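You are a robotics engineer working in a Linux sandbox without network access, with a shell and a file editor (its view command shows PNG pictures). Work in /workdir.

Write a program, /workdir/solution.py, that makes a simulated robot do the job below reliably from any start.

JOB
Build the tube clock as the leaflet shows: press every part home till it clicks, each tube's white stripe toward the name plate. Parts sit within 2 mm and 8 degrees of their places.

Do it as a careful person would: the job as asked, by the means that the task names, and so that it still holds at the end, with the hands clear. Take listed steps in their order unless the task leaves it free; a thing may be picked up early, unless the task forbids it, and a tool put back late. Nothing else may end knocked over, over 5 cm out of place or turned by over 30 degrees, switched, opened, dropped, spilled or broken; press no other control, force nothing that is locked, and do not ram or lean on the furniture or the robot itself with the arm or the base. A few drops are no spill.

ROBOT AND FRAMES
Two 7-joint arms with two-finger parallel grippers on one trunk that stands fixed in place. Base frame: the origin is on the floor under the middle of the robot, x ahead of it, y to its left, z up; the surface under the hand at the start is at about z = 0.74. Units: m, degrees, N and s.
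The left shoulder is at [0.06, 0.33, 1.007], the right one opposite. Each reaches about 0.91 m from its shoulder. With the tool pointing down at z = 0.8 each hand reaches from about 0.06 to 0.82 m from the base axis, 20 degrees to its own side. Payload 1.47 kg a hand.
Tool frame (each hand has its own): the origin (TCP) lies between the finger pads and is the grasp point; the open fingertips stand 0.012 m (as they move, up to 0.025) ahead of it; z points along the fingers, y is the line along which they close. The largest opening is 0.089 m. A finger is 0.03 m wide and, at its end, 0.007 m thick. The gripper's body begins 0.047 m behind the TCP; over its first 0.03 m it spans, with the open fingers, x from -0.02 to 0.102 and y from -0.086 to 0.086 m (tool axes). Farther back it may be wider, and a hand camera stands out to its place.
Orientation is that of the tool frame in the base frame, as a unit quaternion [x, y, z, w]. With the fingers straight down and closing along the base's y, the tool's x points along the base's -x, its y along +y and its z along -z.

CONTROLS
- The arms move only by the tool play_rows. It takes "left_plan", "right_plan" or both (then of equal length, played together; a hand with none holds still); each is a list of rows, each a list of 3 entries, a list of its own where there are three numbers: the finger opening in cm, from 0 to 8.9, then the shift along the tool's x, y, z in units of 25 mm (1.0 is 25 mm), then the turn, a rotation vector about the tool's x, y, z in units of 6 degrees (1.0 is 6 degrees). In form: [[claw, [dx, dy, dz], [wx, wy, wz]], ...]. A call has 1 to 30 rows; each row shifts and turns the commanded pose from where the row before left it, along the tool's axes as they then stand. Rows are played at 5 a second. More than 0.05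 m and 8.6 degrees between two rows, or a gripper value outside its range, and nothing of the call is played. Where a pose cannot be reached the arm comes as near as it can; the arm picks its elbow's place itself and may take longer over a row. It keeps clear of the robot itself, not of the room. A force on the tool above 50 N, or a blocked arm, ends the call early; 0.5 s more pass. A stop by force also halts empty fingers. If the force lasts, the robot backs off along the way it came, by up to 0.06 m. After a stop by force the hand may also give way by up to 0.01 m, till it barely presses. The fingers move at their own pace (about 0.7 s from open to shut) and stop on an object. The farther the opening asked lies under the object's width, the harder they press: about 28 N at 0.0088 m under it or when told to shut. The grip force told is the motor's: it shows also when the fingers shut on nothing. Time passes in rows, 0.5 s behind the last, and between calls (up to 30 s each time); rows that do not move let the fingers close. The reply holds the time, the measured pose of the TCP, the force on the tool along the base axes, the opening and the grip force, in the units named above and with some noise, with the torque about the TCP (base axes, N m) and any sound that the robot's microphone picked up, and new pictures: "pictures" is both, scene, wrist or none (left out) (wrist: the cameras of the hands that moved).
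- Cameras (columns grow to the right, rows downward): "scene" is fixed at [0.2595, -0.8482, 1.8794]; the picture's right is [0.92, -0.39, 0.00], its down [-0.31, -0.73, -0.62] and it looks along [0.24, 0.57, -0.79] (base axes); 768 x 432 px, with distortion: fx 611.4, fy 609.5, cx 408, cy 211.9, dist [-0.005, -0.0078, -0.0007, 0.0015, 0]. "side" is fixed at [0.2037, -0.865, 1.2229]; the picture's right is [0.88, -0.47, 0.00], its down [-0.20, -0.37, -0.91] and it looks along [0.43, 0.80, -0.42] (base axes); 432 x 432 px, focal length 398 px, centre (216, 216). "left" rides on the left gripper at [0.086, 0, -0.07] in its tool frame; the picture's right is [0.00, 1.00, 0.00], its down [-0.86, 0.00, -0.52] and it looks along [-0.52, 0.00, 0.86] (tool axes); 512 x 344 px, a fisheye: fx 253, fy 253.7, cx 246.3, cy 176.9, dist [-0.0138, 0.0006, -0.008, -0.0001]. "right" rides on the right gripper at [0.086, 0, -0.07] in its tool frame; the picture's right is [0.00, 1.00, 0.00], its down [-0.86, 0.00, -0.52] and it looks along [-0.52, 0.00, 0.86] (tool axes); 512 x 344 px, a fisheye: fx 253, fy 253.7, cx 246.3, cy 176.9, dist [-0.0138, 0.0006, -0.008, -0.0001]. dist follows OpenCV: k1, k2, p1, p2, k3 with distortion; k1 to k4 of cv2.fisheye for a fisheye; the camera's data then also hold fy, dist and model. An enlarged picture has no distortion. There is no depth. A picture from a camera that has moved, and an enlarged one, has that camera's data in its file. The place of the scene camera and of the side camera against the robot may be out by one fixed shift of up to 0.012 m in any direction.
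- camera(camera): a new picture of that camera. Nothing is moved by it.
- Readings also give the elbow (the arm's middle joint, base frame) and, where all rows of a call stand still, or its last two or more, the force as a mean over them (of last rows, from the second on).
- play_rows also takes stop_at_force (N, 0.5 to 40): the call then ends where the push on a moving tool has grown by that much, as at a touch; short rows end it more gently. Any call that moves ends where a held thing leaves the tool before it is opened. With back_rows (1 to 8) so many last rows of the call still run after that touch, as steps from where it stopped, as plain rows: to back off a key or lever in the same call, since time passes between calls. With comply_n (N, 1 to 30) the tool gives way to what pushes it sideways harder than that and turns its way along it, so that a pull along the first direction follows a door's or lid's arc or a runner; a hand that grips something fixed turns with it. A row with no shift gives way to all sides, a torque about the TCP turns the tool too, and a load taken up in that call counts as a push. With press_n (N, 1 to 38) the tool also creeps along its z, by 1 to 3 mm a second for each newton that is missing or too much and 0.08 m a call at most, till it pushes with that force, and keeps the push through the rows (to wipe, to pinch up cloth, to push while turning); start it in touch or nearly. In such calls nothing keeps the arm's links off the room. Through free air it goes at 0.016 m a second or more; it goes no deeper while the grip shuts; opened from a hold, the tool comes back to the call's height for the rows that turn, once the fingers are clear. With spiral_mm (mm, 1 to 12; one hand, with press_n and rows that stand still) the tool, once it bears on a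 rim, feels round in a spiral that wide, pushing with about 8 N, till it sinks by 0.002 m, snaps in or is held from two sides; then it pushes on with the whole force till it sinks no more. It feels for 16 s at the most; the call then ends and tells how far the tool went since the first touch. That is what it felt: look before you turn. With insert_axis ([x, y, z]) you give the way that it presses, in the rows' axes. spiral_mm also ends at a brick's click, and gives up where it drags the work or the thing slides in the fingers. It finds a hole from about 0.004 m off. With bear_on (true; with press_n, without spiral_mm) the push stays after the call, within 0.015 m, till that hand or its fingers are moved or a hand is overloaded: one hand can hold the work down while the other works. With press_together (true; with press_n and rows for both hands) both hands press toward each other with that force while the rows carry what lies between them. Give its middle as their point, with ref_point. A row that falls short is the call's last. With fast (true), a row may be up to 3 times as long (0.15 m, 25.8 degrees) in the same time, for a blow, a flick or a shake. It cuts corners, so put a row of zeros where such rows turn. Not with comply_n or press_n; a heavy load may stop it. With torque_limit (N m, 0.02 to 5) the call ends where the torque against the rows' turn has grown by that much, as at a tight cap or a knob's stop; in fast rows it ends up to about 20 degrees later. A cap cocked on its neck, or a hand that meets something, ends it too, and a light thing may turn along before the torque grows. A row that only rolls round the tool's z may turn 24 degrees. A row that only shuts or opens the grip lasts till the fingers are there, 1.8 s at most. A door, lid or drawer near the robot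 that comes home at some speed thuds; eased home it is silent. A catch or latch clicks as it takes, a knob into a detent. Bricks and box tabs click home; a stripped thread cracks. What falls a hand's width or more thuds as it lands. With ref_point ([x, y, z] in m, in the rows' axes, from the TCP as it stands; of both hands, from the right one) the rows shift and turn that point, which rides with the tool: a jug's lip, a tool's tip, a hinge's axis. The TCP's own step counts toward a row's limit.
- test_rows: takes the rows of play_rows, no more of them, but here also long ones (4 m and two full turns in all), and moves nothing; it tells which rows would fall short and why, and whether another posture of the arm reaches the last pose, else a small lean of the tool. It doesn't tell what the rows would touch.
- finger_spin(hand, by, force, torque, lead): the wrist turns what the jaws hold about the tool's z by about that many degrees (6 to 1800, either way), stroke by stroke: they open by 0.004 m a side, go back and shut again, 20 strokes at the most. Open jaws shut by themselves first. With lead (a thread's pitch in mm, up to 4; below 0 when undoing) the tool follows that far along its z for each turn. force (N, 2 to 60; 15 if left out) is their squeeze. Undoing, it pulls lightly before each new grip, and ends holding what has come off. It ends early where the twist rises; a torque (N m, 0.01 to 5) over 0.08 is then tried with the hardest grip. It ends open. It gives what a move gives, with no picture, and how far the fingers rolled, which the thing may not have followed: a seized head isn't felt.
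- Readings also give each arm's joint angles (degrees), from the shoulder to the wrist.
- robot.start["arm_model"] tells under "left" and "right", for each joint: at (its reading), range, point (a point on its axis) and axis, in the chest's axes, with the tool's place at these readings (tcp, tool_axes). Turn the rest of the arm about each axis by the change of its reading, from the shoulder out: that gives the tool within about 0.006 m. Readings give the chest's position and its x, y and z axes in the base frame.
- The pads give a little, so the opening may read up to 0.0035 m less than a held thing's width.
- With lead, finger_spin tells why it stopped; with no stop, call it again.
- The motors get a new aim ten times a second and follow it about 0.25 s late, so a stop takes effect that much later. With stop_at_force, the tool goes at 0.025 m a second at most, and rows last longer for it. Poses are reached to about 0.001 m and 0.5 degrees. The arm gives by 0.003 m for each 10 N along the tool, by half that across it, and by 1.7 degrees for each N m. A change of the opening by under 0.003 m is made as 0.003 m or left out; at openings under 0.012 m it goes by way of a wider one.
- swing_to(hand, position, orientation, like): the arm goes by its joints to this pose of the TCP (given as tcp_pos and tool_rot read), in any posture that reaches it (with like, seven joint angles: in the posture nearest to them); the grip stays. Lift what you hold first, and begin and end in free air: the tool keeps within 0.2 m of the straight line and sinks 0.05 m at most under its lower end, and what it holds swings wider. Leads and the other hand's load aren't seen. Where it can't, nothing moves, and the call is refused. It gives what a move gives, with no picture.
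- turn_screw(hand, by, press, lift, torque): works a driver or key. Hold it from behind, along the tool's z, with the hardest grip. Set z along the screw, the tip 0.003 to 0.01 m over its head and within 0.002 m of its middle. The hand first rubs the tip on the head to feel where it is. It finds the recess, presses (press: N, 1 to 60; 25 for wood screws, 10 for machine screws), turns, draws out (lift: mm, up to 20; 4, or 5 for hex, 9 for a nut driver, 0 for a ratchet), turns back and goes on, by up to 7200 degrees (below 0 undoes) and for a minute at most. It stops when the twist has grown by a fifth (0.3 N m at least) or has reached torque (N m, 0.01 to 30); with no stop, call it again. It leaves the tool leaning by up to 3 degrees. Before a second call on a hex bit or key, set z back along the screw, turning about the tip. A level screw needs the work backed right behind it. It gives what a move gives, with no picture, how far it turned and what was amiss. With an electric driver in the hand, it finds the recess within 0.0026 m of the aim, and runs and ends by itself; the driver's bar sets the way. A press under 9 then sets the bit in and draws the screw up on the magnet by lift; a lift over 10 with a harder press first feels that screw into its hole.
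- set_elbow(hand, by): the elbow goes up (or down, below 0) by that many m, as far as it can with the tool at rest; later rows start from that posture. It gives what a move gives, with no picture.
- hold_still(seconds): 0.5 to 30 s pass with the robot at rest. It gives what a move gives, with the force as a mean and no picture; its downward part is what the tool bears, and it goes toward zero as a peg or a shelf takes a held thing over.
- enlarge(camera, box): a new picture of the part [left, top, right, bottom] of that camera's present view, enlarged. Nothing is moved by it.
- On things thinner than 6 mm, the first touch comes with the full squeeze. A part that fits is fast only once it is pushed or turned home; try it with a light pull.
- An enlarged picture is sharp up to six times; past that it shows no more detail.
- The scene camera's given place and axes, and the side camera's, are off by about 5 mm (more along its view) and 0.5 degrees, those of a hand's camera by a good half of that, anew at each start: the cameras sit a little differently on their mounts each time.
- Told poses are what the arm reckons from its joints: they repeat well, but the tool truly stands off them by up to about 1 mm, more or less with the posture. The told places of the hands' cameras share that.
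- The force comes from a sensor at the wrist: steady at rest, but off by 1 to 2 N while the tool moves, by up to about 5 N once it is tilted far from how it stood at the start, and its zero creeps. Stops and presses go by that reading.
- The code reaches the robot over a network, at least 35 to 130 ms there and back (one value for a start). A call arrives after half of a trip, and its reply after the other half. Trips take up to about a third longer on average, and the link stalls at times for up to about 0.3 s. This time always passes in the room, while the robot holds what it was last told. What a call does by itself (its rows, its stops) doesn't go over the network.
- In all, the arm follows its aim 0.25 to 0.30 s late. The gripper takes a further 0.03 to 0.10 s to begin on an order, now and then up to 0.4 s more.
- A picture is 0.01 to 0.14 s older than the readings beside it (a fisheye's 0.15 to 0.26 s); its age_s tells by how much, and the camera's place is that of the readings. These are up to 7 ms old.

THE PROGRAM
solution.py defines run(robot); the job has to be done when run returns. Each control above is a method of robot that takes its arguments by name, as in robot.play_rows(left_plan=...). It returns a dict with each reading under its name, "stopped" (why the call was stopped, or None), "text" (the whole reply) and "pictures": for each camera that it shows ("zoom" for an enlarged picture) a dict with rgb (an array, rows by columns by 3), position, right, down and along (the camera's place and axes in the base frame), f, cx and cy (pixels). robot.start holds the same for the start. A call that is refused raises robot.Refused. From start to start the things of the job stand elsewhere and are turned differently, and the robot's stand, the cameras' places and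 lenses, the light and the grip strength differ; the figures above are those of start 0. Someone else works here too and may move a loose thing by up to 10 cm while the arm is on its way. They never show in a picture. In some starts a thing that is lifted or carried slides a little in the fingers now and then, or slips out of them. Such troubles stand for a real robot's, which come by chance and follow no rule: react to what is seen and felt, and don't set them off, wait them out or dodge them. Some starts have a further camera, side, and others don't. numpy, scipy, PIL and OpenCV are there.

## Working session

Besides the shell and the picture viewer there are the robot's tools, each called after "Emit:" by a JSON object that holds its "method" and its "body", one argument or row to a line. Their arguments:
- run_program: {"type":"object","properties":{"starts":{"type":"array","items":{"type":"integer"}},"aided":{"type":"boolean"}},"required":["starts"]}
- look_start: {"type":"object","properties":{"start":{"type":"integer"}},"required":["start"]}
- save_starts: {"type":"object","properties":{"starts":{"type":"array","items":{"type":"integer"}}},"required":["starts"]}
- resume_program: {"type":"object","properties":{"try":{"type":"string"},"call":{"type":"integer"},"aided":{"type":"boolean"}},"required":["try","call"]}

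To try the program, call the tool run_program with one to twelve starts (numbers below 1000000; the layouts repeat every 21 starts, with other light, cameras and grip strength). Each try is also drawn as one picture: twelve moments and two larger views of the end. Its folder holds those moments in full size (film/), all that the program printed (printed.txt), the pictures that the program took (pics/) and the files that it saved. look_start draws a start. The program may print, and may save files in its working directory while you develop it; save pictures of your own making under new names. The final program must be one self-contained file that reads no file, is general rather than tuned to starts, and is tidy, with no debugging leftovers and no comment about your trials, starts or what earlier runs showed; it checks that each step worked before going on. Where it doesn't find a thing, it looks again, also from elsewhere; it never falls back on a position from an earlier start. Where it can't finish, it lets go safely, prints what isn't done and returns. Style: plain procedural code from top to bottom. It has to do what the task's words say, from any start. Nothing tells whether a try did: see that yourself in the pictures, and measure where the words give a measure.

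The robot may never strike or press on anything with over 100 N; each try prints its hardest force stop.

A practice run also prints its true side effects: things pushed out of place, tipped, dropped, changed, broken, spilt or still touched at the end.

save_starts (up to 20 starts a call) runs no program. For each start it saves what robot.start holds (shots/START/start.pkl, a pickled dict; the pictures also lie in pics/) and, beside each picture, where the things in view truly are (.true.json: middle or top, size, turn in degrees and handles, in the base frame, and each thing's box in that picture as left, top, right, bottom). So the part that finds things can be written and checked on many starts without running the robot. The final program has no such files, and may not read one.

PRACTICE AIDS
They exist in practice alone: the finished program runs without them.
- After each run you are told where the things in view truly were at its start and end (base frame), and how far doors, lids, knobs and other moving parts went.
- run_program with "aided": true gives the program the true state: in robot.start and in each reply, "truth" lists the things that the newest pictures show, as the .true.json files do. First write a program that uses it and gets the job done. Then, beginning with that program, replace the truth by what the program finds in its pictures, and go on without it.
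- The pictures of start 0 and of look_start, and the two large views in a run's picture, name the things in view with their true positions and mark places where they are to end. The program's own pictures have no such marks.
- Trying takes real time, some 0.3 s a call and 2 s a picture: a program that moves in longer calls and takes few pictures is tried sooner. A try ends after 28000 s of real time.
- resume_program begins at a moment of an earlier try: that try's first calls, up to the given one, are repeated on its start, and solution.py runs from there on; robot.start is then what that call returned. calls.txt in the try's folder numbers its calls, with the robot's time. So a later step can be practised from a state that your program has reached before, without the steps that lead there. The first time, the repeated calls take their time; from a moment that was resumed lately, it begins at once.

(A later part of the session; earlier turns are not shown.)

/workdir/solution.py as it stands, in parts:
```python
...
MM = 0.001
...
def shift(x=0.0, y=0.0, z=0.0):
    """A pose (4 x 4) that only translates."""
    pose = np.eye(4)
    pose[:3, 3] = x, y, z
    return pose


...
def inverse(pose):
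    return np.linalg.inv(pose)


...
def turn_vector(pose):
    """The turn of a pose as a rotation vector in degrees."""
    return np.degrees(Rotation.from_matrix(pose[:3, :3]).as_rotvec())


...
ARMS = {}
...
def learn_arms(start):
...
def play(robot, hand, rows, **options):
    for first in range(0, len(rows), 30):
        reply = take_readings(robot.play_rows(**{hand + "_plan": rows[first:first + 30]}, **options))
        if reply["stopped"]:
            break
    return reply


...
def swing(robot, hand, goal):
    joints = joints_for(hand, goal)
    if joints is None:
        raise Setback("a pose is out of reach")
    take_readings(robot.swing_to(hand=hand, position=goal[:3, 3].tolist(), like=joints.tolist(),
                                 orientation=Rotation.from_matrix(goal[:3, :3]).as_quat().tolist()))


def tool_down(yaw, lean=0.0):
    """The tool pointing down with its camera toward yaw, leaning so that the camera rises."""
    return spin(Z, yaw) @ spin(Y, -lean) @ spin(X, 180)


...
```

Emit:
{"method": "run_program", "body": {
  "starts": [3,8,5,6],
  "aided": true
}}

```text
start 3: the program ran to its end; ended at 429 s after 323 calls; force stops 0; side effects: none; picture: runs/012_start3/film.png
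truly, at the start (base frame, m): clock plinth middle [0.464, 0.061, 0.76], turned -125.0 degrees; logic module middle [0.623, 0.422, 0.748], turned 106.0 degrees; timer module middle [0.474, 0.383, 0.748], turned 118.0 degrees; power module middle [0.443, 0.269, 0.75], turned -169.0 degrees; buzzer module middle [0.488, 0.329, 0.749], turned -84.0 degrees; smoked hood middle [0.505, -0.244, 0.753], turned 151.0 degrees; brass knob middle [0.801, 0.314, 0.748], turned -5.0 degrees; brass knob middle [0.663, -0.11, 0.748], turned 58.0 degrees; dot lamp middle [0.722, -0.016, 0.762], turned 143.0 degrees; dot lamp middle [0.6, -0.338, 0.762], turned -160.0 degrees; glow tube middle [0.673, 0.145, 0.771], turned -161.0 degrees; glow tube middle [0.735, 0.295, 0.771], turned -27.0 degrees; glow tube middle [0.59, 0.287, 0.771], turned -48.0 degrees; glow tube middle [0.65, 0.03, 0.771], turned 125.0 degrees; glow tube middle [0.656, -0.025, 0.771], turned 108.0 degrees; glow tube middle [0.77, -0.253, 0.771], turned 24.0 degrees
truly, at the end (base frame, m): clock plinth middle [0.464, 0.06, 0.76], turned -125.0 degrees; logic module middle [0.516, 0.09, 0.772], turned -125.0 degrees; timer module middle [0.491, 0.054, 0.772], turned -125.0 degrees; power module middle [0.468, 0.021, 0.773], turned -124.0 degrees; buzzer module middle [0.447, -0.009, 0.772], turned -124.0 degrees; smoked hood middle [0.485, 0.045, 0.777], turned -125.0 degrees; brass knob middle [0.801, 0.314, 0.748], turned -5.0 degrees; brass knob middle [0.549, 0.138, 0.784], turned -128.0 degrees; dot lamp middle [0.722, -0.016, 0.762], turned 143.0 degrees; dot lamp middle [0.466, 0.111, 0.786], turned -125.0 degrees; glow tube middle [0.499, 0.159, 0.795], turned -124.0 degrees; glow tube middle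 [0.482, 0.134, 0.795], turned -125.0 degrees; glow tube middle [0.45, 0.088, 0.795], turned -125.0 degrees; glow tube middle [0.65, 0.03, 0.771], turned 125.0 degrees; glow tube middle [0.656, -0.025, 0.771], turned 108.0 degrees; glow tube middle [0.77, -0.253, 0.771], turned 24.0 degrees
 0 None [-0.26  1.02  1.54  0.2  -0.11 -0.14] [-2.8, 1.2, 9.6] None
 press 14 0 None [-0.22  1.05  1.44  0.15 -0.21 -0.14] [-4.6, 1.8, 13.6] None
 press 18 0 None [-0.28  0.7   0.64  0.1  -0.05 -0.14] [-8.5, 5.0, 18.9] snap
 ease [-0.32  0.67  0.64  0.15  0.05 -0.14] [0.5, 2.0, 0.3] None
 pull False [-0.32  0.67  0.64  0.15  0.05 -0.14] [1.4, 1.5, -2.0] None
 inhand [-0.26 -0.35 -0.09  0.01  0.91  0.  ] 0.95 0.0184
 seen [-0.01  0.13  1.11 -0.    0.   -0.  ] 0.91
== tube left fit [-1.2  -0.47 -0.    0.    0.    0.  ] 0.91
 down None [ 0.26 -0.55  0.5   0.14  0.08 -0.07]
 gap 0.0184 28.0 [-0.3, -0.2, 0.4]
 lift None 0.0184
 inhand [-0.62  0.01  0.39  0.34  0.01  0.  ] 0.84 0.0184
 inhand [ 1.1  -0.   -0.39  0.21  0.51  0.  ] 0.97 0.0184
 plinth [ 0.12  0.08 -0.    0.   -0.   -0.03] 0.97
 a40 [ 0.69  1.42 40.21  0.3  -0.16  0.04]
 a [-0.35 -0.41 12.21  0.    0.26  0.04]
 a [-0.28  0.62 11.91  0.25 -0.26  0.04]
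 a [-0.02 -0.61 11.92 -0.46  0.11  0.04]
 a still [ 0.17 -0.35 12.02 -0.46  0.11  0.04]
 press 6 0 None [-0.97  0.13  4.62 -0.3   0.16  0.04] [0.1, 0.9, 5.6] None
 press 10 0 None [-0.93 -0.08 -0.18 -0.41 -0.04  0.29] [-1.9, 2.8, 10.8] snap
 ease [-1.15 -0.12 -0.18 -0.3   0.16  0.29] [2.4, 0.6, 0.4] None
 pull True [-1.01 -0.14 -0.18 -0.41 -0.04  0.14] [0.6, -0.2, 0.5] None
 inhand [ 0.38 -0.07 -0.11  0.34 -0.05  0.  ] 0.72 0.0184
 seen [ 0.01  0.01 -0.56  0.    0.   -0.  ] 0.4
== tube left fit [-0.99 -0.83 -0.    0.    0.    0.  ] 0.94
 down None [-0.69  0.89  0.4   0.1  -0.05  0.01]
 gap 0.0189 27.6 [-0.5, -0.2, 0.0]
 lift None 0.0189
 inhand [-0.73 -0.44  0.31  0.41  0.21  0.  ] 0.92 0.0189
 inhand [-0.08 -0.88 -0.11  0.62  0.23  0.  ] 0.81 0.0189
 plinth [ 0.15 -0.02 -0.    0.   -0.    0.11] 0.98
 a40 [-1.05 -0.09 40.39 -0.15  0.21 -0.23]
 a [ 0.12 -0.55 10.68  0.25 -0.26  0.29]
 a [ 0.5   0.74 12.39 -0.2   0.11 -0.12]
 a [-0.57 -1.04 12.29 -0.3   0.16 -0.12]
 a still [-0.55 -0.9  12.39 -0.3   0.16 -0.12]
 press 6 0 None [-1.26 -0.23  1.09 -0.2   0.11 -0.12] [-0.5, 0.7, 5.5] None
 press 10 0 None [-1.42  0.26  0.99 -0.15  0.21 -0.12] [-2.0, 1.7, 9.8] None
 press 14 0 None [-1.43  0.19  0.99 -0.3   0.16 -0.12] [-3.5, 2.7, 13.8] None
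 press 18 0 None [-1.83  0.41 -0.21 -0.1   0.05 -0.12] [-5.3, 5.7, 18.6] snap
 ease [-1.74  0.28 -0.21  0.    0.   -0.07] [2.7, 0.5, -0.4] None
 pull True [-1.85  0.27 -0.21 -0.1   0.05 -0.12] [0.5, -0.4, 0.0] None
 inhand [ 0.8  -0.03 -0.2   0.11 -0.21  0.  ] 0.82 0.0184
 seen [-0.02 -0.16  0.45  0.    0.    0.  ] 0.96

start 8: the program ran to its end; ended at 510 s after 370 calls; force stops 1, the hardest at 50 N; side effects: none; picture: runs/012_start8/film.png
truly, at the start (base frame, m): clock plinth middle [0.624, 0.019, 0.76], turned -90.0 degrees; logic module middle [0.742, 0.296, 0.748], turned 32.0 degrees; timer module middle [0.661, 0.523, 0.748], turned -53.0 degrees; power module middle [0.443, 0.027, 0.75], turned 141.0 degrees; buzzer module middle [0.525, 0.372, 0.749], turned -140.0 degrees; smoked hood middle [0.534, -0.379, 0.753], turned -146.0 degrees; brass knob middle [0.537, 0.217, 0.748], turned 169.0 degrees; brass knob middle [0.722, 0.137, 0.748], turned -81.0 degrees; dot lamp middle [0.702, 0.179, 0.762], turned 28.0 degrees; dot lamp middle [0.427, -0.226, 0.762], turned -144.0 degrees; glow tube middle [0.747, -0.072, 0.771], turned 115.0 degrees; glow tube middle [0.595, 0.213, 0.771], turned -150.0 degrees; glow tube middle [0.744, 0.418, 0.771], turned -78.0 degrees; glow tube middle [0.844, -0.254, 0.771], turned 124.0 degrees; glow tube middle [0.503, -0.102, 0.771], turned 101.0 degrees; glow tube middle [0.621, -0.17, 0.771], turned 3.0 degrees
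truly, at the end (base frame, m): clock plinth middle [0.625, 0.019, 0.76], turned -90.0 degrees; logic module middle [0.651, 0.073, 0.772], turned -89.0 degrees; timer module middle [0.651, 0.03, 0.772], turned -89.0 degrees; power module middle [0.656, -0.01, 0.773], turned -90.0 degrees; buzzer module middle [0.652, -0.046, 0.779], turned -88.0 degrees; smoked hood middle [0.651, 0.02, 0.777], turned -90.0 degrees; brass knob middle [0.65, 0.128, 0.778], turned -89.0 degrees; brass knob middle [0.722, 0.137, 0.748], turned -81.0 degrees; dot lamp middle [0.598, 0.062, 0.786], turned -89.0 degrees; dot lamp middle [0.598, -0.024, 0.786], turned -88.0 degrees; glow tube middle [0.747, -0.072, 0.771], turned 115.0 degrees; glow tube middle [0.597, 0.12, 0.795], turned -90.0 degrees; glow tube middle [0.598, 0.09, 0.796], turned -87.0 degrees; glow tube middle [0.844, -0.254, 0.771], turned 124.0 degrees; glow tube middle [0.601, 0.044, 0.797], turned -91.0 degrees; glow tube middle [0.621, -0.17, 0.771], turned 3.0 degrees
ne 0.0184
 inhand [-0.66 -0.17  0.34  0.34 -0.46  0.  ] 0.76 0.0184
 inhand [-0.77 -0.5   0.31  0.49  0.06  0.  ] 0.94 0.0184
 plinth [ 0.1  -0.43  0.   -0.   -0.    0.08] 0.98
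 a40 [-0.24  0.94 40.02  0.24  0.08 -0.11]
 a [-0.15  0.34 12.42  0.24  0.08 -0.11]
 a [ 0.07 -0.41 10.91 -0.33 -0.16  0.38]
 a [-0.05 -0.02 12.12  0.08  0.08 -0.03]
 a still [ 0.15  0.08 12.22  0.08  0.08 -0.03]
 press 6 0 None [ 0.08  0.4   6.92  0.    0.16 -0.03] [-2.9, 1.5, 6.5] None
 press 10 0 None [ 0.08  0.45  6.92  0.16  0.16 -0.03] [-3.5, 2.6, 9.5] None
 press 14 0 None [-0.1   0.58  6.72  0.08  0.24 -0.03] [-5.0, 3.2, 12.7] None
 press 18 0 None [-0.22  0.91  6.52  0.    0.16 -0.03] [-7.2, 4.5, 17.5] None
 press 22 0 None [-0.41  1.41  6.22  0.    0.16 -0.03] [-9.2, 5.5, 22.7] None
 press 26 0 None [-0.48  1.59  5.92  0.08  0.24 -0.03] [-9.7, 6.6, 25.5] None
 press 30 0 None [ 2.22  1.81  4.11  0.24 -0.08 -0.11] [-11.4, 4.7, 29.5] None
 ease [ 1.4  -0.04  2.21  0.08 -0.08 -0.11] [0.4, -2.5, -0.2] None
 pull True [ 1.5  -0.08  2.11  0.24 -0.41 -0.11] [0.5, -0.8, -0.6] None
 inhand [ 0.15 -0.28 -0.05  0.22 -0.22  0.  ] 0.5 0.0184
 seen [-0.03  0.07  2.52 -0.   -0.    0.  ] 0.94
== tube right fit [-1.48 -0.93 -0.   -0.    0.    0.  ] 0.94
 down None [-0.85 -0.46  0.5   0.    0.    0.13]
 gap 0.0184 27.8 [0.0, -0.4, 0.5]
 lift None 0.0184
 inhand [-0.11  0.53  0.09  0.26  1.07  0.  ] 1.0 0.0184
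 inhand [ 0.  0. -0.  0.  0.  0.] 0.0 0.0184
 plinth [-0.08  0.34 -0.    0.   -0.    0.03] 0.99
 a40 [-0.19  0.65 39.8   0.32  0.16  0.07]
 a [ 0.08 -0.4  12.3   0.08  0.08 -0.25]
 a [ 0.02  0.33 11.7  -0.   -0.16 -0.17]
 a [ 0.03  0.24 11.4  -0.   -0.16  0.31]
 a still [ 0.13  0.24 11.4  -0.   -0.16  0.31]
 press 6 0 None [-0.55  0.42  7.1   0.08 -0.08  0.31] [-1.1, -0.9, 5.3] None
 press 10 0 None [-0.65  0.52  7.1   0.08 -0.08  0.31] [-2.9, -1.9, 9.4] None
 press 14 0 None [-0.77  0.8   7.1   0.16 -0.16  0.23] [-4.7, -2.9, 13.7] None
 press 18 0 None [-1.52  1.36  6.7   0.32 -0.    0.4 ] [-5.5, -2.8, 17.1] None
 press 22 0 None [-2.42  1.32  7.    0.16 -0.    0.4 ] [-7.9, -4.2, 21.5] None
 press 26 0 None [-3.    1.4   6.8   0.24  0.08  0.4 ] [-8.4, -3.6, 25.2] None
 press 30 0 None [-6.07  1.18  5.19  0.41  0.57  0.4 ] [-9.9, -2.8, 29.7] None
 ease [-1.11 -0.37  5.4   0.08  0.08  0.31] [0.5, 1.2, 2.1] None
 pull False [-0.44 -0.46  5.4  -0.   -0.    0.31] [0.4, 0.2, 0.7] None
 inhand [ 0.12 -0.09 -0.12 -0.02  0.28 -0.  ] 0.37 0.0184
 seen [ 0.   -0.   -0.09 -0.   -0.   -0.  ] 0.46

start 5: the program ran to its end; ended at 463 s after 332 calls; force stops 0; side effects: none; picture: runs/012_start5/film.png
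truly, at the start (base frame, m): clock plinth middle [0.496, 0.044, 0.76], turned -170.0 degrees; logic module middle [0.547, 0.269, 0.748], turned -43.0 degrees; timer module middle [0.531, 0.355, 0.748], turned 49.0 degrees; power module middle [0.593, 0.198, 0.75], turned -80.0 degrees; buzzer module middle [0.768, 0.322, 0.749], turned 102.0 degrees; smoked hood middle [0.483, -0.315, 0.753], turned -120.0 degrees; brass knob middle [0.764, 0.188, 0.748], turned -55.0 degrees; brass knob middle [0.666, 0.162, 0.748], turned -160.0 degrees; dot lamp middle [0.668, 0.062, 0.762], turned -58.0 degrees; dot lamp middle [0.796, -0.338, 0.762], turned 123.0 degrees; glow tube middle [0.723, 0.068, 0.771], turned 124.0 degrees; glow tube middle [0.425, 0.222, 0.771], turned -137.0 degrees; glow tube middle [0.764, 0.271, 0.771], turned 21.0 degrees; glow tube middle [0.392, -0.126, 0.771], turned 142.0 degrees; glow tube middle [0.737, -0.175, 0.771], turned -168.0 degrees; glow tube middle [0.625, -0.121, 0.771], turned -111.0 degrees
truly, at the end (base frame, m): clock plinth middle [0.496, 0.044, 0.76], turned -170.0 degrees; logic module middle [0.556, 0.028, 0.778], turned -170.0 degrees; timer module middle [0.511, 0.02, 0.772], turned -169.0 degrees; power module middle [0.471, 0.013, 0.773], turned -170.0 degrees; buzzer module middle [0.438, 0.007, 0.776], turned -168.0 degrees; smoked hood middle [0.501, 0.018, 0.777], turned -170.0 degrees; brass knob middle [0.764, 0.188, 0.748], turned -55.0 degrees; brass knob middle [0.683, 0.12, 0.748], turned -155.0 degrees; dot lamp middle [0.534, 0.078, 0.786], turned -168.0 degrees; dot lamp middle [0.796, -0.338, 0.762], turned 123.0 degrees; glow tube middle [0.723, 0.068, 0.771], turned 124.0 degrees; glow tube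 middle [0.591, 0.088, 0.795], turned -171.0 degrees; glow tube middle [0.561, 0.083, 0.795], turned -170.0 degrees; glow tube middle [0.506, 0.073, 0.795], turned -170.0 degrees; glow tube middle [0.737, -0.175, 0.771], turned -168.0 degrees; glow tube middle [0.625, -0.121, 0.771], turned -111.0 degrees
e [-4.08  0.35 -1.    0.09  1.03 -0.03] [-10.7, 6.1, 26.1] snap
 ease [-3.18  0.3  -0.9   0.2   1.02 -0.03] [3.5, -0.3, 0.0] None
 pull False [-2.56  0.31 -1.    0.19  0.9  -0.03] [2.9, -0.5, -1.3] None
 inhand [ 0.36  0.1  -0.1  -0.03 -0.35 -0.  ] 0.54 0.0184
 seen [-0.02  0.04  1.65 -0.   -0.    0.  ] 0.5
== tube left fit [-1.08 -0.74  0.   -0.   -0.    0.  ] 0.96
 down None [ 0.07 -0.06 -0.1  -0.11 -0.02  0.02]
 gap 0.0189 27.7 [-0.2, 0.1, 0.8]
 lift None 0.0189
 inhand [-0.26 -0.18  0.21  0.3   0.14  0.  ] 0.84 0.0189
 inhand [ 0.69  0.5  -0.26  0.15  0.66  0.  ] 0.97 0.0184
 plinth [ 0.09  0.36 -0.    0.   -0.   -0.03] 1.0
 a40 [ 1.11 -0.66 39.05 -0.01 -0.11 -0.11]
 a [-0.71  0.05 12.65 -0.   -0.   -0.11]
 a [-0.69  0.05 12.75 -0.01 -0.11 -0.11]
 a [ 0.51  0.56 11.55 -0.01 -0.11 -0.11]
 a still [ 0.39  0.47 11.55 -0.01 -0.11 -0.11]
 press 6 0 None [-0.89  0.34  0.74 -0.08  0.35  0.12] [1.2, 0.3, 5.7] None
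 press 10 0 None [-0.95  0.56  0.64 -0.08  0.35  0.12] [-1.1, 1.5, 10.8] None
 press 14 0 None [-1.25  0.61  0.54 -0.08  0.35  0.12] [-2.0, 2.4, 13.9] None
 press 18 0 None [-1.69  0.38 -0.36 -0.08  0.35  0.12] [-3.5, 3.4, 19.3] snap
 ease [-1.71  0.38 -0.36  0.04  0.46  0.23] [6.1, -1.4, -0.1] None
 pull True [-1.57  0.06 -0.36  0.04  0.46  0.35] [3.2, -0.2, 0.4] None
 inhand [ 0.59 -0.05  0.11  0.01 -0.37  0.  ] 0.74 0.0184
 seen [-0.   -0.03 -0.29  0.   -0.    0.  ] 0.35
== tube right fit [-1.7  -1.41 -0.    0.    0.    0.  ] 0.92
 down None [-0.08 -0.28 -0.2  -0.22  0.07  0.07]
 gap 0.0189 27.7 [0.0, -0.3, 0.0]
 lift None 0.0189
 inhand [-0.43 -1.09  0.4   0.34  0.14  0.  ] 1.0 0.0189
 inhand [-0.44 -0.17  0.42  0.09 -0.34  0.  ] 0.83 0.0189
 plinth [-0.15 -0.2  -0.    0.   -0.    0.21] 0.96
 a40 [ 0.29 -0.71 40.22  0.11 -0.01 -0.15]
 a [-0.74  0.03 11.62 -0.46  0.04  0.2 ]
 a [ 0.26 -0.22 12.42  0.14  0.22 -0.15]
 a [ 0.54  0.6  11.32  0.21 -0.25 -0.15]
 a still [ 0.54  0.6  11.32  0.21 -0.25 -0.15]
 press 6 0 None [-0.43 -0.26  1.22  0.1  -0.12 -0.15] [-0.9, -0.7, 6.0] None
 press 10 0 None [-0.88 -0.49  1.12  0.1  -0.12 -0.15] [-2.3, -1.1, 9.2] None
 press 14 0 None [-0.87 -0.47  1.12  0.21 -0.25 -0.15] [-3.8, -3.6, 14.0] None
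 press 18 0 None [-0.6  -0.14  0.02 -0.01 -0.11 -0.15] [-6.2, -6.0, 17.5] snap
 ease [-0.57  0.04  0.02 -0.11  0.01 -0.15] [2.0, 1.3, -0.4] None
 pull True [-0.57  0.04  0.02 -0.11  0.01 -0.15] [0.5, 0.6, 0.2] None
 inhand [-0.22  0.03  0.28  0.12 -0.21  0.  ] 0.76 0.0184
 seen [-0.01 -0.03  1.72  0.   -0.   -0.  ] 0.51

start 6: the program ran to its end; ended at 440 s after 336 calls; force stops 0; side effects: none; picture: runs/012_start6/film.png
truly, at the start (base frame, m): clock plinth middle [0.547, 0.084, 0.76], turned -81.0 degrees; logic module middle [0.714, 0.057, 0.748], turned 57.0 degrees; timer module middle [0.41, 0.168, 0.748], turned -139.0 degrees; power module middle [0.632, 0.551, 0.75], turned 4.0 degrees; buzzer module middle [0.519, 0.315, 0.749], turned -142.0 degrees; smoked hood middle [0.517, -0.201, 0.753], turned -152.0 degrees; brass knob middle [0.708, -0.005, 0.748], turned 97.0 degrees; brass knob middle [0.807, -0.226, 0.748], turned -85.0 degrees; dot lamp middle [0.41, 0.285, 0.762], turned -70.0 degrees; dot lamp middle [0.679, 0.137, 0.762], turned -170.0 degrees; glow tube middle [0.805, 0.329, 0.771], turned -59.0 degrees; glow tube middle [0.629, 0.481, 0.771], turned 1.0 degrees; glow tube middle [0.756, 0.225, 0.771], turned 104.0 degrees; glow tube middle [0.485, -0.095, 0.771], turned -92.0 degrees; glow tube middle [0.763, -0.199, 0.771], turned 44.0 degrees; glow tube middle [0.682, -0.075, 0.771], turned 76.0 degrees
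truly, at the end (base frame, m): clock plinth middle [0.547, 0.084, 0.76], turned -81.0 degrees; logic module middle [0.564, 0.144, 0.779], turned -80.0 degrees; timer module middle [0.571, 0.102, 0.778], turned -79.0 degrees; power module middle [0.578, 0.058, 0.777], turned -80.0 degrees; buzzer module middle [0.586, 0.017, 0.777], turned -89.0 degrees; smoked hood middle [0.574, 0.089, 0.785], turned -80.0 degrees; brass knob middle [0.708, -0.005, 0.748], turned 97.0 degrees; brass knob middle [0.807, -0.226, 0.748], turned -85.0 degrees; dot lamp middle [0.513, 0.122, 0.787], turned -75.0 degrees; dot lamp middle [0.527, 0.037, 0.786], turned -80.0 degrees; glow tube middle [0.805, 0.329, 0.771], turned -59.0 degrees; glow tube middle [0.504, 0.179, 0.795], turned -81.0 degrees; glow tube middle [0.509, 0.15, 0.795], turned -81.0 degrees; glow tube middle [0.518, 0.094, 0.795], turned -80.0 degrees; glow tube middle [0.763, -0.199, 0.771], turned 44.0 degrees; glow tube middle [0.682, -0.075, 0.771], turned 76.0 degrees
ne [-0.59  0.21  5.62  0.01  0.16 -0.1 ] [-4.4, 4.4, 13.5] None
 press 18 0 None [-0.68  0.17  5.52 -0.15  0.17 -0.1 ] [-6.2, 5.2, 17.7] None
 press 22 0 None [-0.6   0.42 -0.08  0.    0.   -0.1 ] [-3.0, 3.8, 9.5] snap
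 ease [-0.73  0.43 -0.07  0.07 -0.09 -0.1 ] [1.6, 2.7, 0.1] None
 pull True [-0.52 -0.08  0.03 -0.01 -0.16  0.07] [-0.1, 1.0, 0.6] None
 inhand [-0.34  0.09  0.18 -0.1   0.36  0.  ] 0.89 0.0184
 seen [-0.01 -0.08  1.6   0.   -0.   -0.  ] 0.65
== tube left fit [-1.77  0.41 -0.   -0.    0.    0.  ] 0.94
 down None [ 0.32 -0.37  1.6   0.09 -0.07  0.03]
 gap 0.0188 28.2 [0.0, 0.2, 0.6]
 lift None 0.0188
 inhand [-0.29  0.23  0.36 -0.25  0.13  0.  ] 0.94 0.0188
 inhand [ 0.78  0.6  -0.17 -0.29  0.5  -0.  ] 1.0 0.0184
 plinth [-0.04  0.07 -0.    0.   -0.    0.09] 0.99
 a40 [-0.07  0.9  40.33  0.01  0.16 -0.02]
 a [ 0.54 -0.25 12.03 -0.1  -0.24  0.06]
 a [ 0.22 -0.4  12.23 -0.1  -0.24  0.06]
 a [-0.51  0.17 11.93  0.34  0.14  0.14]
 a still [-0.57  0.17 11.93  0.35  0.3   0.06]
 press 6 0 None [-0.94  0.27  5.12  0.19  0.31  0.06] [-2.9, 1.2, 6.9] None
 press 10 0 None [-1.5   0.33  0.53  0.34  0.14  0.14] [-1.2, 1.2, 3.0] snap
 ease [-1.49  0.42  0.23  0.34  0.14  0.14] [-1.3, 2.6, 0.9] None
 pull True [-1.49  0.42  0.23  0.34  0.14  0.14] [-1.0, 1.1, 0.5] None
 inhand [ 0.47 -0.19 -0.06 -0.13 -0.09  0.  ] 0.83 0.0184
 seen [-0.    0.02  0.8  -0.   -0.    0.  ] 0.39
== tube right fit [-1.96  0.53 -0.   -0.    0.    0.  ] 0.96
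 down None [-0.56  0.12  0.3   0.08  0.08 -0.06]
 gap 0.0184 27.1 [0.1, -0.2, -0.2]
 lift None 0.0184
 inhand [-0.35  0.24  0.15 -0.19  0.55 -0.  ] 0.92 0.0184
 inhand [-0.29  0.63  0.13 -0.26  0.29 -0.  ] 0.79 0.0184
 plinth [-0.45  0.73 -0.   -0.   -0.    0.14] 0.97
 a40 [-0.3  -0.6  40.63  0.09  0.07 -0.09]
 a [-0.74 -0.76 11.43 -0.16  0.01 -0.09]
 a [ 0.    0.64 12.23 -0.16  0.01 -0.09]
 a [ 0.08 -0.69 12.03 -0.16  0.01 -0.09]
 a still [ 0.1  -0.6  12.23 -0.16  0.01 -0.09]
 press 6 0 None [-0.79  0.03  1.13 -0.07  0.09 -0.09] [-2.3, -1.2, 6.3] None
 press 10 0 None [-0.8   0.06  1.13 -0.16  0.01 -0.09] [-3.4, -2.2, 9.6] None
 press 14 0 None [-1.    0.1   1.03 -0.16  0.01 -0.09] [-5.3, -3.8, 14.0] None
 press 18 0 None [-1.05 -0.2   0.33 -0.16  0.01  0.4 ] [-7.0, -5.6, 17.5] snap
 ease [-0.95 -0.19  0.33  0.09  0.07  0.32] [-0.8, 2.3, -0.2] None
 pull False [-0.95 -0.19  0.33  0.09  0.07  0.32] [0.1, 3.0, -2.1] None
 inhand [ 0.11  0.19 -0.02 -0.19  0.05  0.  ] 0.85 0.0184
 seen [ 0.   -0.01 -0.71  0.    0.    0.  ] 0.44
```

```bash
cd /workdir; cat > dev/sq.py <<'E'
import sys,re
for f in sys.argv[1:]:
    print('####',f); L=open(f).read().split('\n')
    for i,l in enumerate(L):
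        l=re.sub(r' +',' ',l)
        if l.startswith((' a40',' a [',' ease',' seen',' down',' plinth',' pull',' lift None',' gap')): continue
        if l.startswith(' inhand') and not L[i+1].startswith(' plinth'): continue
        if l.startswith(' press') and not (l.startswith((' press 6',' press 18')) or not L[i+1].startswith(' press')): continue
        print(l[:150].replace(' None',''))
E
python dev/sq.py runs/012_start{8,5,6}/printed.txt | awk '/^####/{t=0} /== tube/{t=1} !t'
```

```text
#### runs/012_start8/printed.txt
left cal [-0.24 1.54 2.33 0.39 0.05 -0.33] 0.917639429312581 [-1.71 -1.03 0. 0. 0. 0.59]
right cal [ 1.45 -1.2 -1.96 -0.17 0.34 0.07] 0.9812834224598931 [ 0.5 0.19 -0. 0. 0. 0.41]
== timer left fit [-1.89 0.62 0. -0. 0. 0.7 ] 1.0
 inhand [ 0.07 0.04 -0.03 -0.09 0.09 -0.1 ] 0.5 0.0175
 a still [-0.29 0.26 11.36 0.01 0.09 -0.07]
 press 6 0 [-0.08 0.36 5.46 0.17 0.09 0.09] [-0.8, 1.1, 5.7]
 press 18 0 [-0.39 0.67 4.78 0.01 -0.24 0.09] [-8.1, 5.2, 18.0]
 press 22 0 [-0.28 0.77 -0.63 0.17 -0.07 0.25] [-10.4, 6.3, 21.3] snap
== logic left fit [-0.6 1.15 0. -0. 0. 0.51] 0.99
 inhand [-0.3 -0.64 0.4 0.16 -0.53 -0.03] 0.71 0.0168
 a still [-0.24 -0.49 11.46 -0.09 -0.09 -0.03]
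 press 6 0 [ 0.86 -0.49 6.36 0.07 -0.09 0.13] [-4.6, 1.2, 5.3]
 press 18 0 [ 0.89 -0.45 5.91 -0.01 -0.49 -0.03] [-10.9, 3.6, 18.1]
 press 30 0 [ 0.47 -0.31 -1.09 0.23 0.24 -0.03] [-16.2, 5.5, 28.1] snap
== buzzer left fit [-1.49 -1.06 0. -0. 0. 0.83] 0.94
 inhand [ 0.15 0.22 -0.18 -0.05 0.21 -0.01] 0.2 0.0161
 a still [-0.62 0.48 11.31 0.14 0.09 0.1 ]
 press 6 0 [0.03 0.22 4.81 0.06 0.01 0.1 ] [-4.2, 1.6, 6.2]
 press 18 0 [ 0.22 0.32 4.31 0.22 -0.16 -0.06] [-7.8, 4.7, 17.4]
 press 30 0 [ 0.67 0.37 3.01 0.14 -0.24 -0.06] [-16.6, 9.6, 29.7]
== power left fit [ 1.99 -0.61 0. -0. -0. 0.54] 0.87
 inhand [ 0.19 -0.35 0.34 0.06 -0.34 -0.03] 0.59 0.0173
 a still [ 0.44 0.44 12.71 -0.13 0.02 0.1 ]
 press 6 0 [ 0.9 1.67 5.61 0.28 -0.06 0.1 ] [0.3, 0.1, 6.1]
 press 18 0 [0.96 2.43 5.6 0.2 0.02 0.1 ] [-5.6, 2.8, 18.0]
 press 30 0 stopped in row 3 (left hand): the force on the tool passed its limit at 50 N (the readings are from after the stop); the commanded pose is
== hood right fit [ 0.11 0.28 -0. -0. 0. 0.03] 0.65
 inhand [ 0.09 -0.02 -0.48 -0.08 0.81 0.19] 0.79 0.04
 a still [ 0.36 -0.27 12.12 -0.11 0.05 -0.22]
 press 6 0 [-0.79 -0.11 0.92 -0.19 0.46 -0.22] [-4.5, -0.9, 6.0]
 press 18 0 [-1.14 -0.06 0.52 -0.11 0.54 -0.22] [-12.1, -4.3, 17.2]
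 press 30 0 [-1.04 -0.16 -0.58 -0.27 0.54 -0.06] [-17.7, -7.9, 28.7] snap
== knob left fit [ 1.16 -0.35 0. 0. -0. -0. ] 0.5
 inhand [ 0.09 -0.26 0.25 0.04 -0.28 -0. ] 1.0 0.0221
 a still [ 0.09 -0.62 16.65 -0.16 0.32 -0.13]
 press 6 0 [ 1.51 -0.07 1.25 0.16 -0.32 -0.21] [2.8, -3.1, 0.9]
 press 18 0 [ 1.71 0.22 0.45 0.16 -0.32 -0.21] [-7.2, 0.3, 17.7]
 press 26 0 [ 1.9 0.48 -9.55 0.08 -0.08 -0.21] [-11.3, 1.8, 24.8] snap
no plan knob
== lamp left fit [-0.81 1.26 0. 0. -0. -0. ] 0.95
 inhand [ 0. 0. 0. -0. 0. 0.] 0.0 0.0108
 a still [-0.14 0.46 11.9 0.16 -0. -0.09]
 press 6 0 [ 0.26 0.05 0.6 0.16 -0. -0.09] [-2.6, 1.4, 5.7]
 press 18 0 [-0.05 -0.34 -0.6 -0. -0. -0.09] [-9.1, 4.8, 17.7] snap
== lamp right fit [-0.97 1.39 0. 0. 0. -0. ] 1.0
 inhand [ 0. 0. 0. 0. 0. -0.] 0.0 0.0108
 a still [ 0.27 -0.33 11.61 0.32 0.16 -0.14]
 press 6 0 [-1.77 -0.06 0.1 -0.08 0.41 0.11] [-1.8, 1.3, 6.5]
 press 18 0 [-1.83 0.39 -1. 0. 0.16 0.11] [-7.9, -1.9, 17.7] snap
#### runs/012_start5/printed.txt
left cal [ 0.82 -0.37 0.69 0.03 0.13 0.39] 0.9171052631578948 [ 0.48 -0.13 0. 0. 0. -0.4 ]
right cal [-2.39 1.94 1.57 0.03 0.43 -0.29] 0.9773785761809713 [-1.91 -0.24 -0. -0. -0. 0.18]
== timer left fit [-1.79 -0.58 0. 0. -0. -0.27] 0.99
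 inhand [ 0.34 0.29 0.03 -0.13 0.5 -0.11] 0.89 0.0177
 a still [ 0.01 0.1 11.64 0.01 0.29 -0.19]
 press 6 0 [-1.23 -0.47 5.55 -0.11 0.18 -0.19] [-1.2, 2.8, 6.0]
 press 18 0 [-2.01 -0.45 -0.26 -0.1 0.3 -0.19] [-5.3, 6.4, 17.9] snap
== logic left fit [-0.28 -1.45 0. 0. 0. -0.51] 0.81
 inhand [ 1.08 0.34 -0.43 -0.11 0.97 0.01] 0.93 0.0168
 a still [ 0.49 0.89 12.59 0.3 0.05 -0.15]
 press 6 0 [-0.31 -0.29 6.09 0.3 0.05 -0.15] [-0.8, 2.1, 5.2]
 press 18 0 [-0.48 -0.11 5.8 0.18 0.06 -0.04] [-7.6, 6.0, 19.2]
 press 30 0 [-0.59 0.63 4.76 0.09 0.29 -0.04] [-12.9, 8.6, 29.1]
== buzzer left fit [-0.65 0.98 0. 0. 0. -0.05] 0.89
 inhand [ 0.03 -0.15 -0.01 0.01 -0.09 -0.02] 0.28 0.0156
 a still [-0.23 -0.74 11.39 -0.06 0. 0.03]
 press 6 0 [-0.74 -0.15 8.09 -0.06 0. 0.03] [-1.3, 1.1, 5.9]
 press 18 0 [-2.14 0.18 7.09 -0.05 0.23 0.03] [-3.1, 4.9, 16.3]
 press 30 0 [-2.5 0.33 6.69 -0.04 0.34 -0.09] [-8.6, 10.0, 30.2]
== power left fit [ 0.05 -0.79 0. 0. -0. -0.52] 0.77
 inhand [ 0.24 0.22 -0.1 -0.17 0.17 -0.06] 0.6 0.0172
 a still [ 0.17 1. 11.38 -0.2 -0.48 0.35]
 press 6 0 [-0.59 -0.09 5.46 -0.19 -0.37 0.35] [-0.2, 2.4, 6.3]
 press 18 0 [-0.79 -0.32 -0.24 -0.4 -0.23 0.23] [-6.9, 7.9, 18.7] snap
== hood right fit [-0.74 1.2 -0. -0. 0. 0.07] 0.95
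 inhand [-0.21 -0.82 0.37 0.22 0.49 -0.13] 0.9 0.0399
 a still [-0.07 0.57 11.37 -0.21 0.08 0.08]
 press 6 0 [ 0.08 0.1 1.77 -0.09 0.18 -0.03] [-2.9, -1.4, 5.2]
 press 18 0 [-0.04 -0.12 1.37 0.04 0.29 -0.15] [-8.8, -6.4, 18.7]
 press 26 0 [-0.02 -0.03 0.37 0.04 0.29 -0.26] [-12.0, -9.0, 25.9] snap
== knob left fit [-0.04 -0.04 -0. 0. -0. 0. ] 0.81
 lift stopped in row 7 (left hand): the held thing left the tool; the commanded pose is now the measured one 0.0
 inhand [ 0. -0. -0. -0. -0. 0.] 0.0 0.0
 a still [-0.61 -0.11 15.6 0.02 0.23 -0.26]
 press 6 0 [-0.86 0.59 6.8 0.14 0.33 -0.26] [-1.5, 0.4, 6.1]
 press 18 0 [-1.18 0.84 6.7 0.15 0.45 -0.26] [-7.1, 4.4, 18.3]
 press 30 0 [-1.84 1.4 6.8 0.05 0.57 -0.26] [-11.6, 6.1, 28.7]
no plan knob
== lamp left fit [-0.39 -0.72 0. 0. 0. -0. ] 0.96
 inhand [-0.59 -0.08 0.6 0.15 -0.91 -0. ] 1.0 0.0109
 a still [-0.08 -0.11 12.4 0.03 0.34 0.03]
 press 6 0 [-1.35 0. 1. 0.04 0.46 0.03] [0.0, 1.5, 6.1]
 press 18 0 [-1.55 0.04 -0.2 0.04 0.46 -0.09] [-6.4, 5.1, 19.2] snap
no plan lamp
#### runs/012_start6/printed.txt
left cal [ 0.62 0.91 -0.06 -0.35 -0.13 0.38] 0.9753566796368353 [ 0.9 -1.93 -0. -0. -0. -0.2 ]
right cal [ 0.16 0.83 0.94 -0.17 0.11 -0.48] 0.8911882510013351 [-1.61 -0.74 -0. 0. 0. 0.43]
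== timer left fit [ 0.42 0.07 0. -0. 0. -0.25] 0.99
 inhand [-0.22 0.39 0.18 -0.12 -0.7 0. ] 0.97 0.0176
 a still [ 0.05 0.3 12.36 0.03 0.07 -0. ]
 press 6 0 [ 0.07 -0.2 6.15 0.18 -0.1 0.08] [-1.3, -0.2, 5.6]
 press 18 0 [ 0.14 0.2 5.86 0.02 -0.09 0.09] [-6.7, 2.2, 16.6]
 press 30 0 [ 1.1 0.65 5.46 0.17 -0.26 -0.08] [-12.8, 4.6, 29.5]
== logic left fit [-1.78 -1.05 -0. 0. -0. -0.45] 0.99
 inhand [ 0.38 -0.22 -0.16 -0.09 0.79 -0.25] 0.62 0.0172
 a still [-0.09 -0.09 11.94 -0.06 -0.01 0.02]
 press 6 0 [ 0.57 1.02 5.85 0.25 -0.19 0.03] [0.4, 0.2, 4.8]
 press 18 0 [ 0.73 1.06 5.76 0.33 -0.28 0.11] [-6.8, 2.9, 17.9]
 press 30 0 [ 0.93 1.04 5.56 0.16 -0.27 0.19] [-13.2, 5.3, 31.1]
== buzzer left fit [ 0.55 1.37 0. -0. 0. -0.49] 0.93
 inhand [-0.66 0.04 0.37 0.01 -0.88 0.03] 0.82 0.0159
 a still [-0.22 0.39 12.07 0.22 -0.01 0.04]
 press 6 0 [ 0.37 0.66 6.37 0.12 -0.24 0.05] [-0.9, -0.1, 5.3]
 press 18 0 [ 0.46 1.6 6.36 0.37 -0.18 0.04] [-6.1, 4.2, 17.8]
 press 30 0 [ 2.46 3.52 5.45 0.51 -0.51 0.04] [-8.8, 5.1, 29.7]
== power left fit [-0.26 -1.95 0. -0. 0. -0.37] 0.77
 inhand [-0.31 0.39 0.5 -0.19 0.33 -0.06] 0.63 0.0172
 a still [ 0.86 0.3 11.42 0.09 0.06 -0.05]
 press 6 0 [ 1.61 1.41 6.65 0.38 -0.28 -0.05] [-0.1, 0.7, 5.8]
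 press 18 0 [ 2.07 1.74 6.45 0.38 -0.28 -0.05] [-6.8, 4.3, 18.2]
 press 30 0 [ 2.21 1.69 6.25 0.46 -0.37 0.11] [-11.8, 6.2, 29.3]
== hood right fit [ 0.34 -1.43 -0. 0. -0. 0.71] 0.76
 inhand [-0.32 -0.43 -0.43 0.17 0.51 0.37] 0.66 0.04
 a still [ 1.92 0.75 12.07 -0.09 -0.61 -0.16]
 press 6 0 [ 2.21 0.71 10.77 0.06 -0.79 -0.07] [1.2, -7.4, 5.1]
 press 18 0 [ 1.82 1.26 8.27 -0.22 -0.28 0.25] [-4.3, -12.6, 17.2]
 press 30 0 [ 1.11 3.06 7.87 -0.01 0.36 0.66] [-6.5, -15.3, 29.3]
no plan knob
no plan knob
== lamp left fit [-0.11 -0.63 -0. -0. 0. 0. ] 0.96
 inhand [-0.27 0.46 0.32 -0.33 -0.64 -0. ] 0.89 0.0108
 a still [ 0. 0.6 12.32 -0.09 -0.07 -0.05]
 press 6 0 [ 0.26 0.97 6.22 -0.09 -0.07 -0.05] [-2.3, 1.6, 6.7]
 press 18 0 [-0.28 1.1 5.73 0. 0. -0.05] [-5.9, 4.7, 17.8]
 press 30 0 [ 3.73 1. 1.62 0.3 -0.35 -0.21] [-11.0, 1.4, 29.5]
== lamp left fit [ 0.34 1.7 0. 0. -0. -0. ] 0.98
 inhand [ 0.09 0.06 0.01 0.14 -0.06 0. ] 0.89 0.0108
 a still [-0.83 -0.36 11.81 -0.01 -0.16 -0.03]
 press 6 0 [-1.19 0.24 1.01 -0.07 0.09 -0.03] [-2.6, 3.1, 5.9]
 press 18 0 [-1.21 0.4 -0.19 -0.16 0.01 -0.03] [-8.1, 5.9, 18.1] snap
```

```bash
cd /workdir; grep -A4 "== knob" runs/012_start5/printed.txt | cut -c1-150; cat > dev/exp3.py <<'E'
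np.set_printoptions(precision=2,suppress=True,linewidth=160)
def six(T): return np.r_[T[:3,3]*1000,turn_vector(T)]
def run(robot):
    learn_arms(robot.start); h='left'; arm=ARMS[h]
    C=shift(0.5,0.1,0.95)@tool_down(20)
    swing(robot,h,C)
    def pr(tag): print(tag,six(inverse(C)@arm['tool']),arm['joints'])
    pr('swing')
    def go(d,n=1,z=0,tag='',**kw):
        nonlocal C
        play(robot,h,[[8.9,[x/25/n for x in d],[0,0,0]]]*n+[[8.9,[0,0,0],[0,0,0]]]*z,**kw); C=C@shift(*np.array(d)*MM); pr(str(d)+tag)
    for i in range(3): go([0,0,0])
    for i in range(6): go([0.1,0,0])
    for i in range(6): go([-0.1,0,0])
    for i in range(8): go([0,0,1])
    for i in range(8): go([0,0,-1])
    for i in range(3): go([0,0,8],4); go([0,0,-8],4)
    for i in range(3): go([0,0,8],4,4,'z'); go([0,0,-8],4,4,'z')
    for i in range(4): go([0,0,4],4,0,'f',stop_at_force=3)
    for i in range(3): go([0,0,0],4,0,'c',comply_n=2)
E
cat src/{a_geom,b_model,c_vision,e_motion}.py dev/exp3.py > solution.py
```

```text
== knob left fit [-0.04 -0.04 -0.    0.   -0.    0.  ] 0.81
 down None [ 0.19  0.12  0.28 -0.15  0.21  0.08]
 gap 0.0219 28.4 [0.0, 0.1, 0.4]
 lift stopped in row 7 (left hand): the held thing left the tool; the commanded pose is now the measured one 0.0
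 inhand [-0.  0.  0.  0. -0. -0.] 0.0 0.0
```

Emit:
{"method": "run_program", "body": {
  "starts": [5],
  "aided": true
}}

```text
start 5: the program ran to its end; ended at 62 s after 51 calls; force stops 0; side effects: none; picture: runs/013_start5/film.png
truly, at the start (base frame, m): clock plinth middle [0.496, 0.044, 0.76], turned -170.0 degrees; logic module middle [0.547, 0.269, 0.748], turned -43.0 degrees; timer module middle [0.531, 0.355, 0.748], turned 49.0 degrees; power module middle [0.593, 0.198, 0.75], turned -80.0 degrees; buzzer module middle [0.768, 0.322, 0.749], turned 102.0 degrees; smoked hood middle [0.483, -0.315, 0.753], turned -120.0 degrees; brass knob middle [0.764, 0.188, 0.748], turned -55.0 degrees; brass knob middle [0.666, 0.162, 0.748], turned -160.0 degrees; dot lamp middle [0.668, 0.062, 0.762], turned -58.0 degrees; dot lamp middle [0.796, -0.338, 0.762], turned 123.0 degrees; glow tube middle [0.723, 0.068, 0.771], turned 124.0 degrees; glow tube middle [0.425, 0.222, 0.771], turned -137.0 degrees; glow tube middle [0.764, 0.271, 0.771], turned 21.0 degrees; glow tube middle [0.392, -0.126, 0.771], turned 142.0 degrees; glow tube middle [0.737, -0.175, 0.771], turned -168.0 degrees; glow tube middle [0.625, -0.121, 0.771], turned -111.0 degrees
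truly, at the end (base frame, m): clock plinth middle [0.496, 0.044, 0.76], turned -170.0 degrees; logic module middle [0.547, 0.269, 0.748], turned -43.0 degrees; timer module middle [0.531, 0.355, 0.748], turned 49.0 degrees; power module middle [0.593, 0.198, 0.75], turned -80.0 degrees; buzzer module middle [0.768, 0.322, 0.749], turned 102.0 degrees; smoked hood middle [0.483, -0.315, 0.753], turned -120.0 degrees; brass knob middle [0.764, 0.188, 0.748], turned -55.0 degrees; brass knob middle [0.666, 0.162, 0.748], turned -160.0 degrees; dot lamp middle [0.668, 0.062, 0.762], turned -58.0 degrees; dot lamp middle [0.796, -0.338, 0.762], turned 123.0 degrees; glow tube middle [0.723, 0.068, 0.771], turned 124.0 degrees; glow tube middle [0.425, 0.222, 0.771], turned -137.0 degrees; glow tube middle [0.764, 0.271, 0.771], turned 21.0 degrees; glow tube middle [0.392, -0.126, 0.771], turned 142.0 degrees; glow tube middle [0.737, -0.175, 0.771], turned -168.0 degrees; glow tube middle [0.625, -0.121, 0.771], turned -111.0 degrees
[-0.18 -0.38  0.5  -0.07 -0.25  0.08] [ 30.3   6.3  -2.9 113.5   0.6  60.2  47. ]
[0, 0, -1] [-0.09 -0.35  0.3  -0.09 -0.13  0.08] [ 30.3   6.3  -2.9 113.4   0.6  60.4  47. ]
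[0, 0, -1] [-0.09 -0.35  0.2  -0.09 -0.13  0.08] [ 30.3   6.2  -2.9 113.3   0.6  60.5  47. ]
[0, 0, -1] [-0.21 -0.29  0.   -0.09 -0.13  0.08] [ 30.3   6.2  -2.9 113.2   0.6  60.7  47. ]
[0, 0, -1] [-0.03 -0.22  0.2  -0.09 -0.13  0.08] [ 30.3   6.1  -2.9 113.    0.6  60.9  47. ]
[0, 0, -1] [-0.06 -0.13 -0.1  -0.09 -0.13  0.08] [ 30.3   6.1  -2.9 112.9   0.6  61.   47. ]
[0, 0, -1] [ 0.1  -0.28 -0.2  -0.09 -0.13  0.08] [ 30.3   6.   -2.9 112.8   0.6  61.2  47. ]
[0, 0, -1] [ 0.03 -0.09 -0.2  -0.07 -0.25  0.08] [ 30.3   6.   -2.9 112.7   0.6  61.4  47. ]
[0, 0, 8] [ 0.42 -0.27 -0.2  -0.07 -0.25  0.08] [ 30.2   6.5  -2.9 113.4   0.6  60.2  47. ]
[0, 0, -8] [ 0.36 -0.4  -0.3  -0.09 -0.13  0.08] [ 30.2   6.   -2.9 112.6   0.6  61.4  47. ]
[0, 0, 8] [ 0.07 -0.19  0.2  -0.07 -0.25  0.08] [ 30.2   6.4  -2.8 113.5   0.6  60.1  47. ]
[0, 0, -8] [ 0.03 -0.09  0.2  -0.21 -0.15  0.08] [ 30.2   6.   -2.8 112.7   0.6  61.3  47.1]
[0, 0, 8] [ 0.35 -0.09  0.6  -0.07 -0.25  0.08] [ 30.1   6.5  -2.7 113.4   0.6  60.1  47. ]
[0, 0, -8] [ 0.35 -0.09 -0.5  -0.21 -0.15  0.08] [ 30.1   6.   -2.7 112.6   0.5  61.4  47.1]
[0, 0, 8]z [-0.03 -0.22 -0.1  -0.07 -0.25  0.08] [ 30.1   6.4  -2.7 113.5   0.6  60.1  47.1]
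[0, 0, -8]z [ 0.07 -0.19  0.1  -0.07 -0.25  0.08] [ 30.    6.   -2.6 112.7   0.5  61.4  47.1]
[0, 0, 8]z [ 0.14 -0.38  0.1  -0.07 -0.25  0.08] [ 30.    6.4  -2.6 113.5   0.6  60.1  47.1]
[0, 0, -8]z [ 0.2  -0.25  0.3  -0.07 -0.25  0.08] [ 30.    6.   -2.6 112.7   0.5  61.3  47.1]
[0, 0, 8]z [ 0.08 -0.5   0.1  -0.07 -0.25  0.08] [ 29.9   6.4  -2.5 113.5   0.6  60.1  47. ]
[0, 0, -8]z [ 0.23 -0.34  0.3  -0.07 -0.25  0.08] [ 29.9   6.   -2.5 112.6   0.5  61.4  47.1]
[0, 0, 4]f [ 0.26 -0.12 -0.3  -0.07 -0.25  0.08] [ 29.9   6.3  -2.5 113.    0.5  60.8  47.1]
[0, 0, 4]f [ 0.29 -0.21  0.1  -0.07 -0.25  0.08] [ 29.9   6.4  -2.5 113.5   0.6  60.1  47.1]
[0, 0, 4]f [ 0.51 -0.24  0.3  -0.07 -0.25  0.08] [ 29.8   6.7  -2.5 113.9   0.6  59.4  47. ]
[0, 0, 4]f [ 0.36 -0.4  -0.3  -0.07 -0.25  0.08] [ 29.8   6.9  -2.4 114.2   0.6  58.9  47. ]
[0, 0, 0]c [ 0.42 -0.27 -0.5  -0.07 -0.25  0.08] [ 29.8   6.9  -2.4 114.2   0.6  58.9  47. ]
[0, 0, 0]c [ 0.42 -0.27 -0.5  -0.07 -0.25  0.08] [ 29.8   6.9  -2.4 114.2   0.6  58.9  47. ]
[0, 0, 0]c [ 0.42 -0.27 -0.5  -0.07 -0.25  0.08] [ 29.8   6.9  -2.4 114.2   0.6  58.9  47. ]
```

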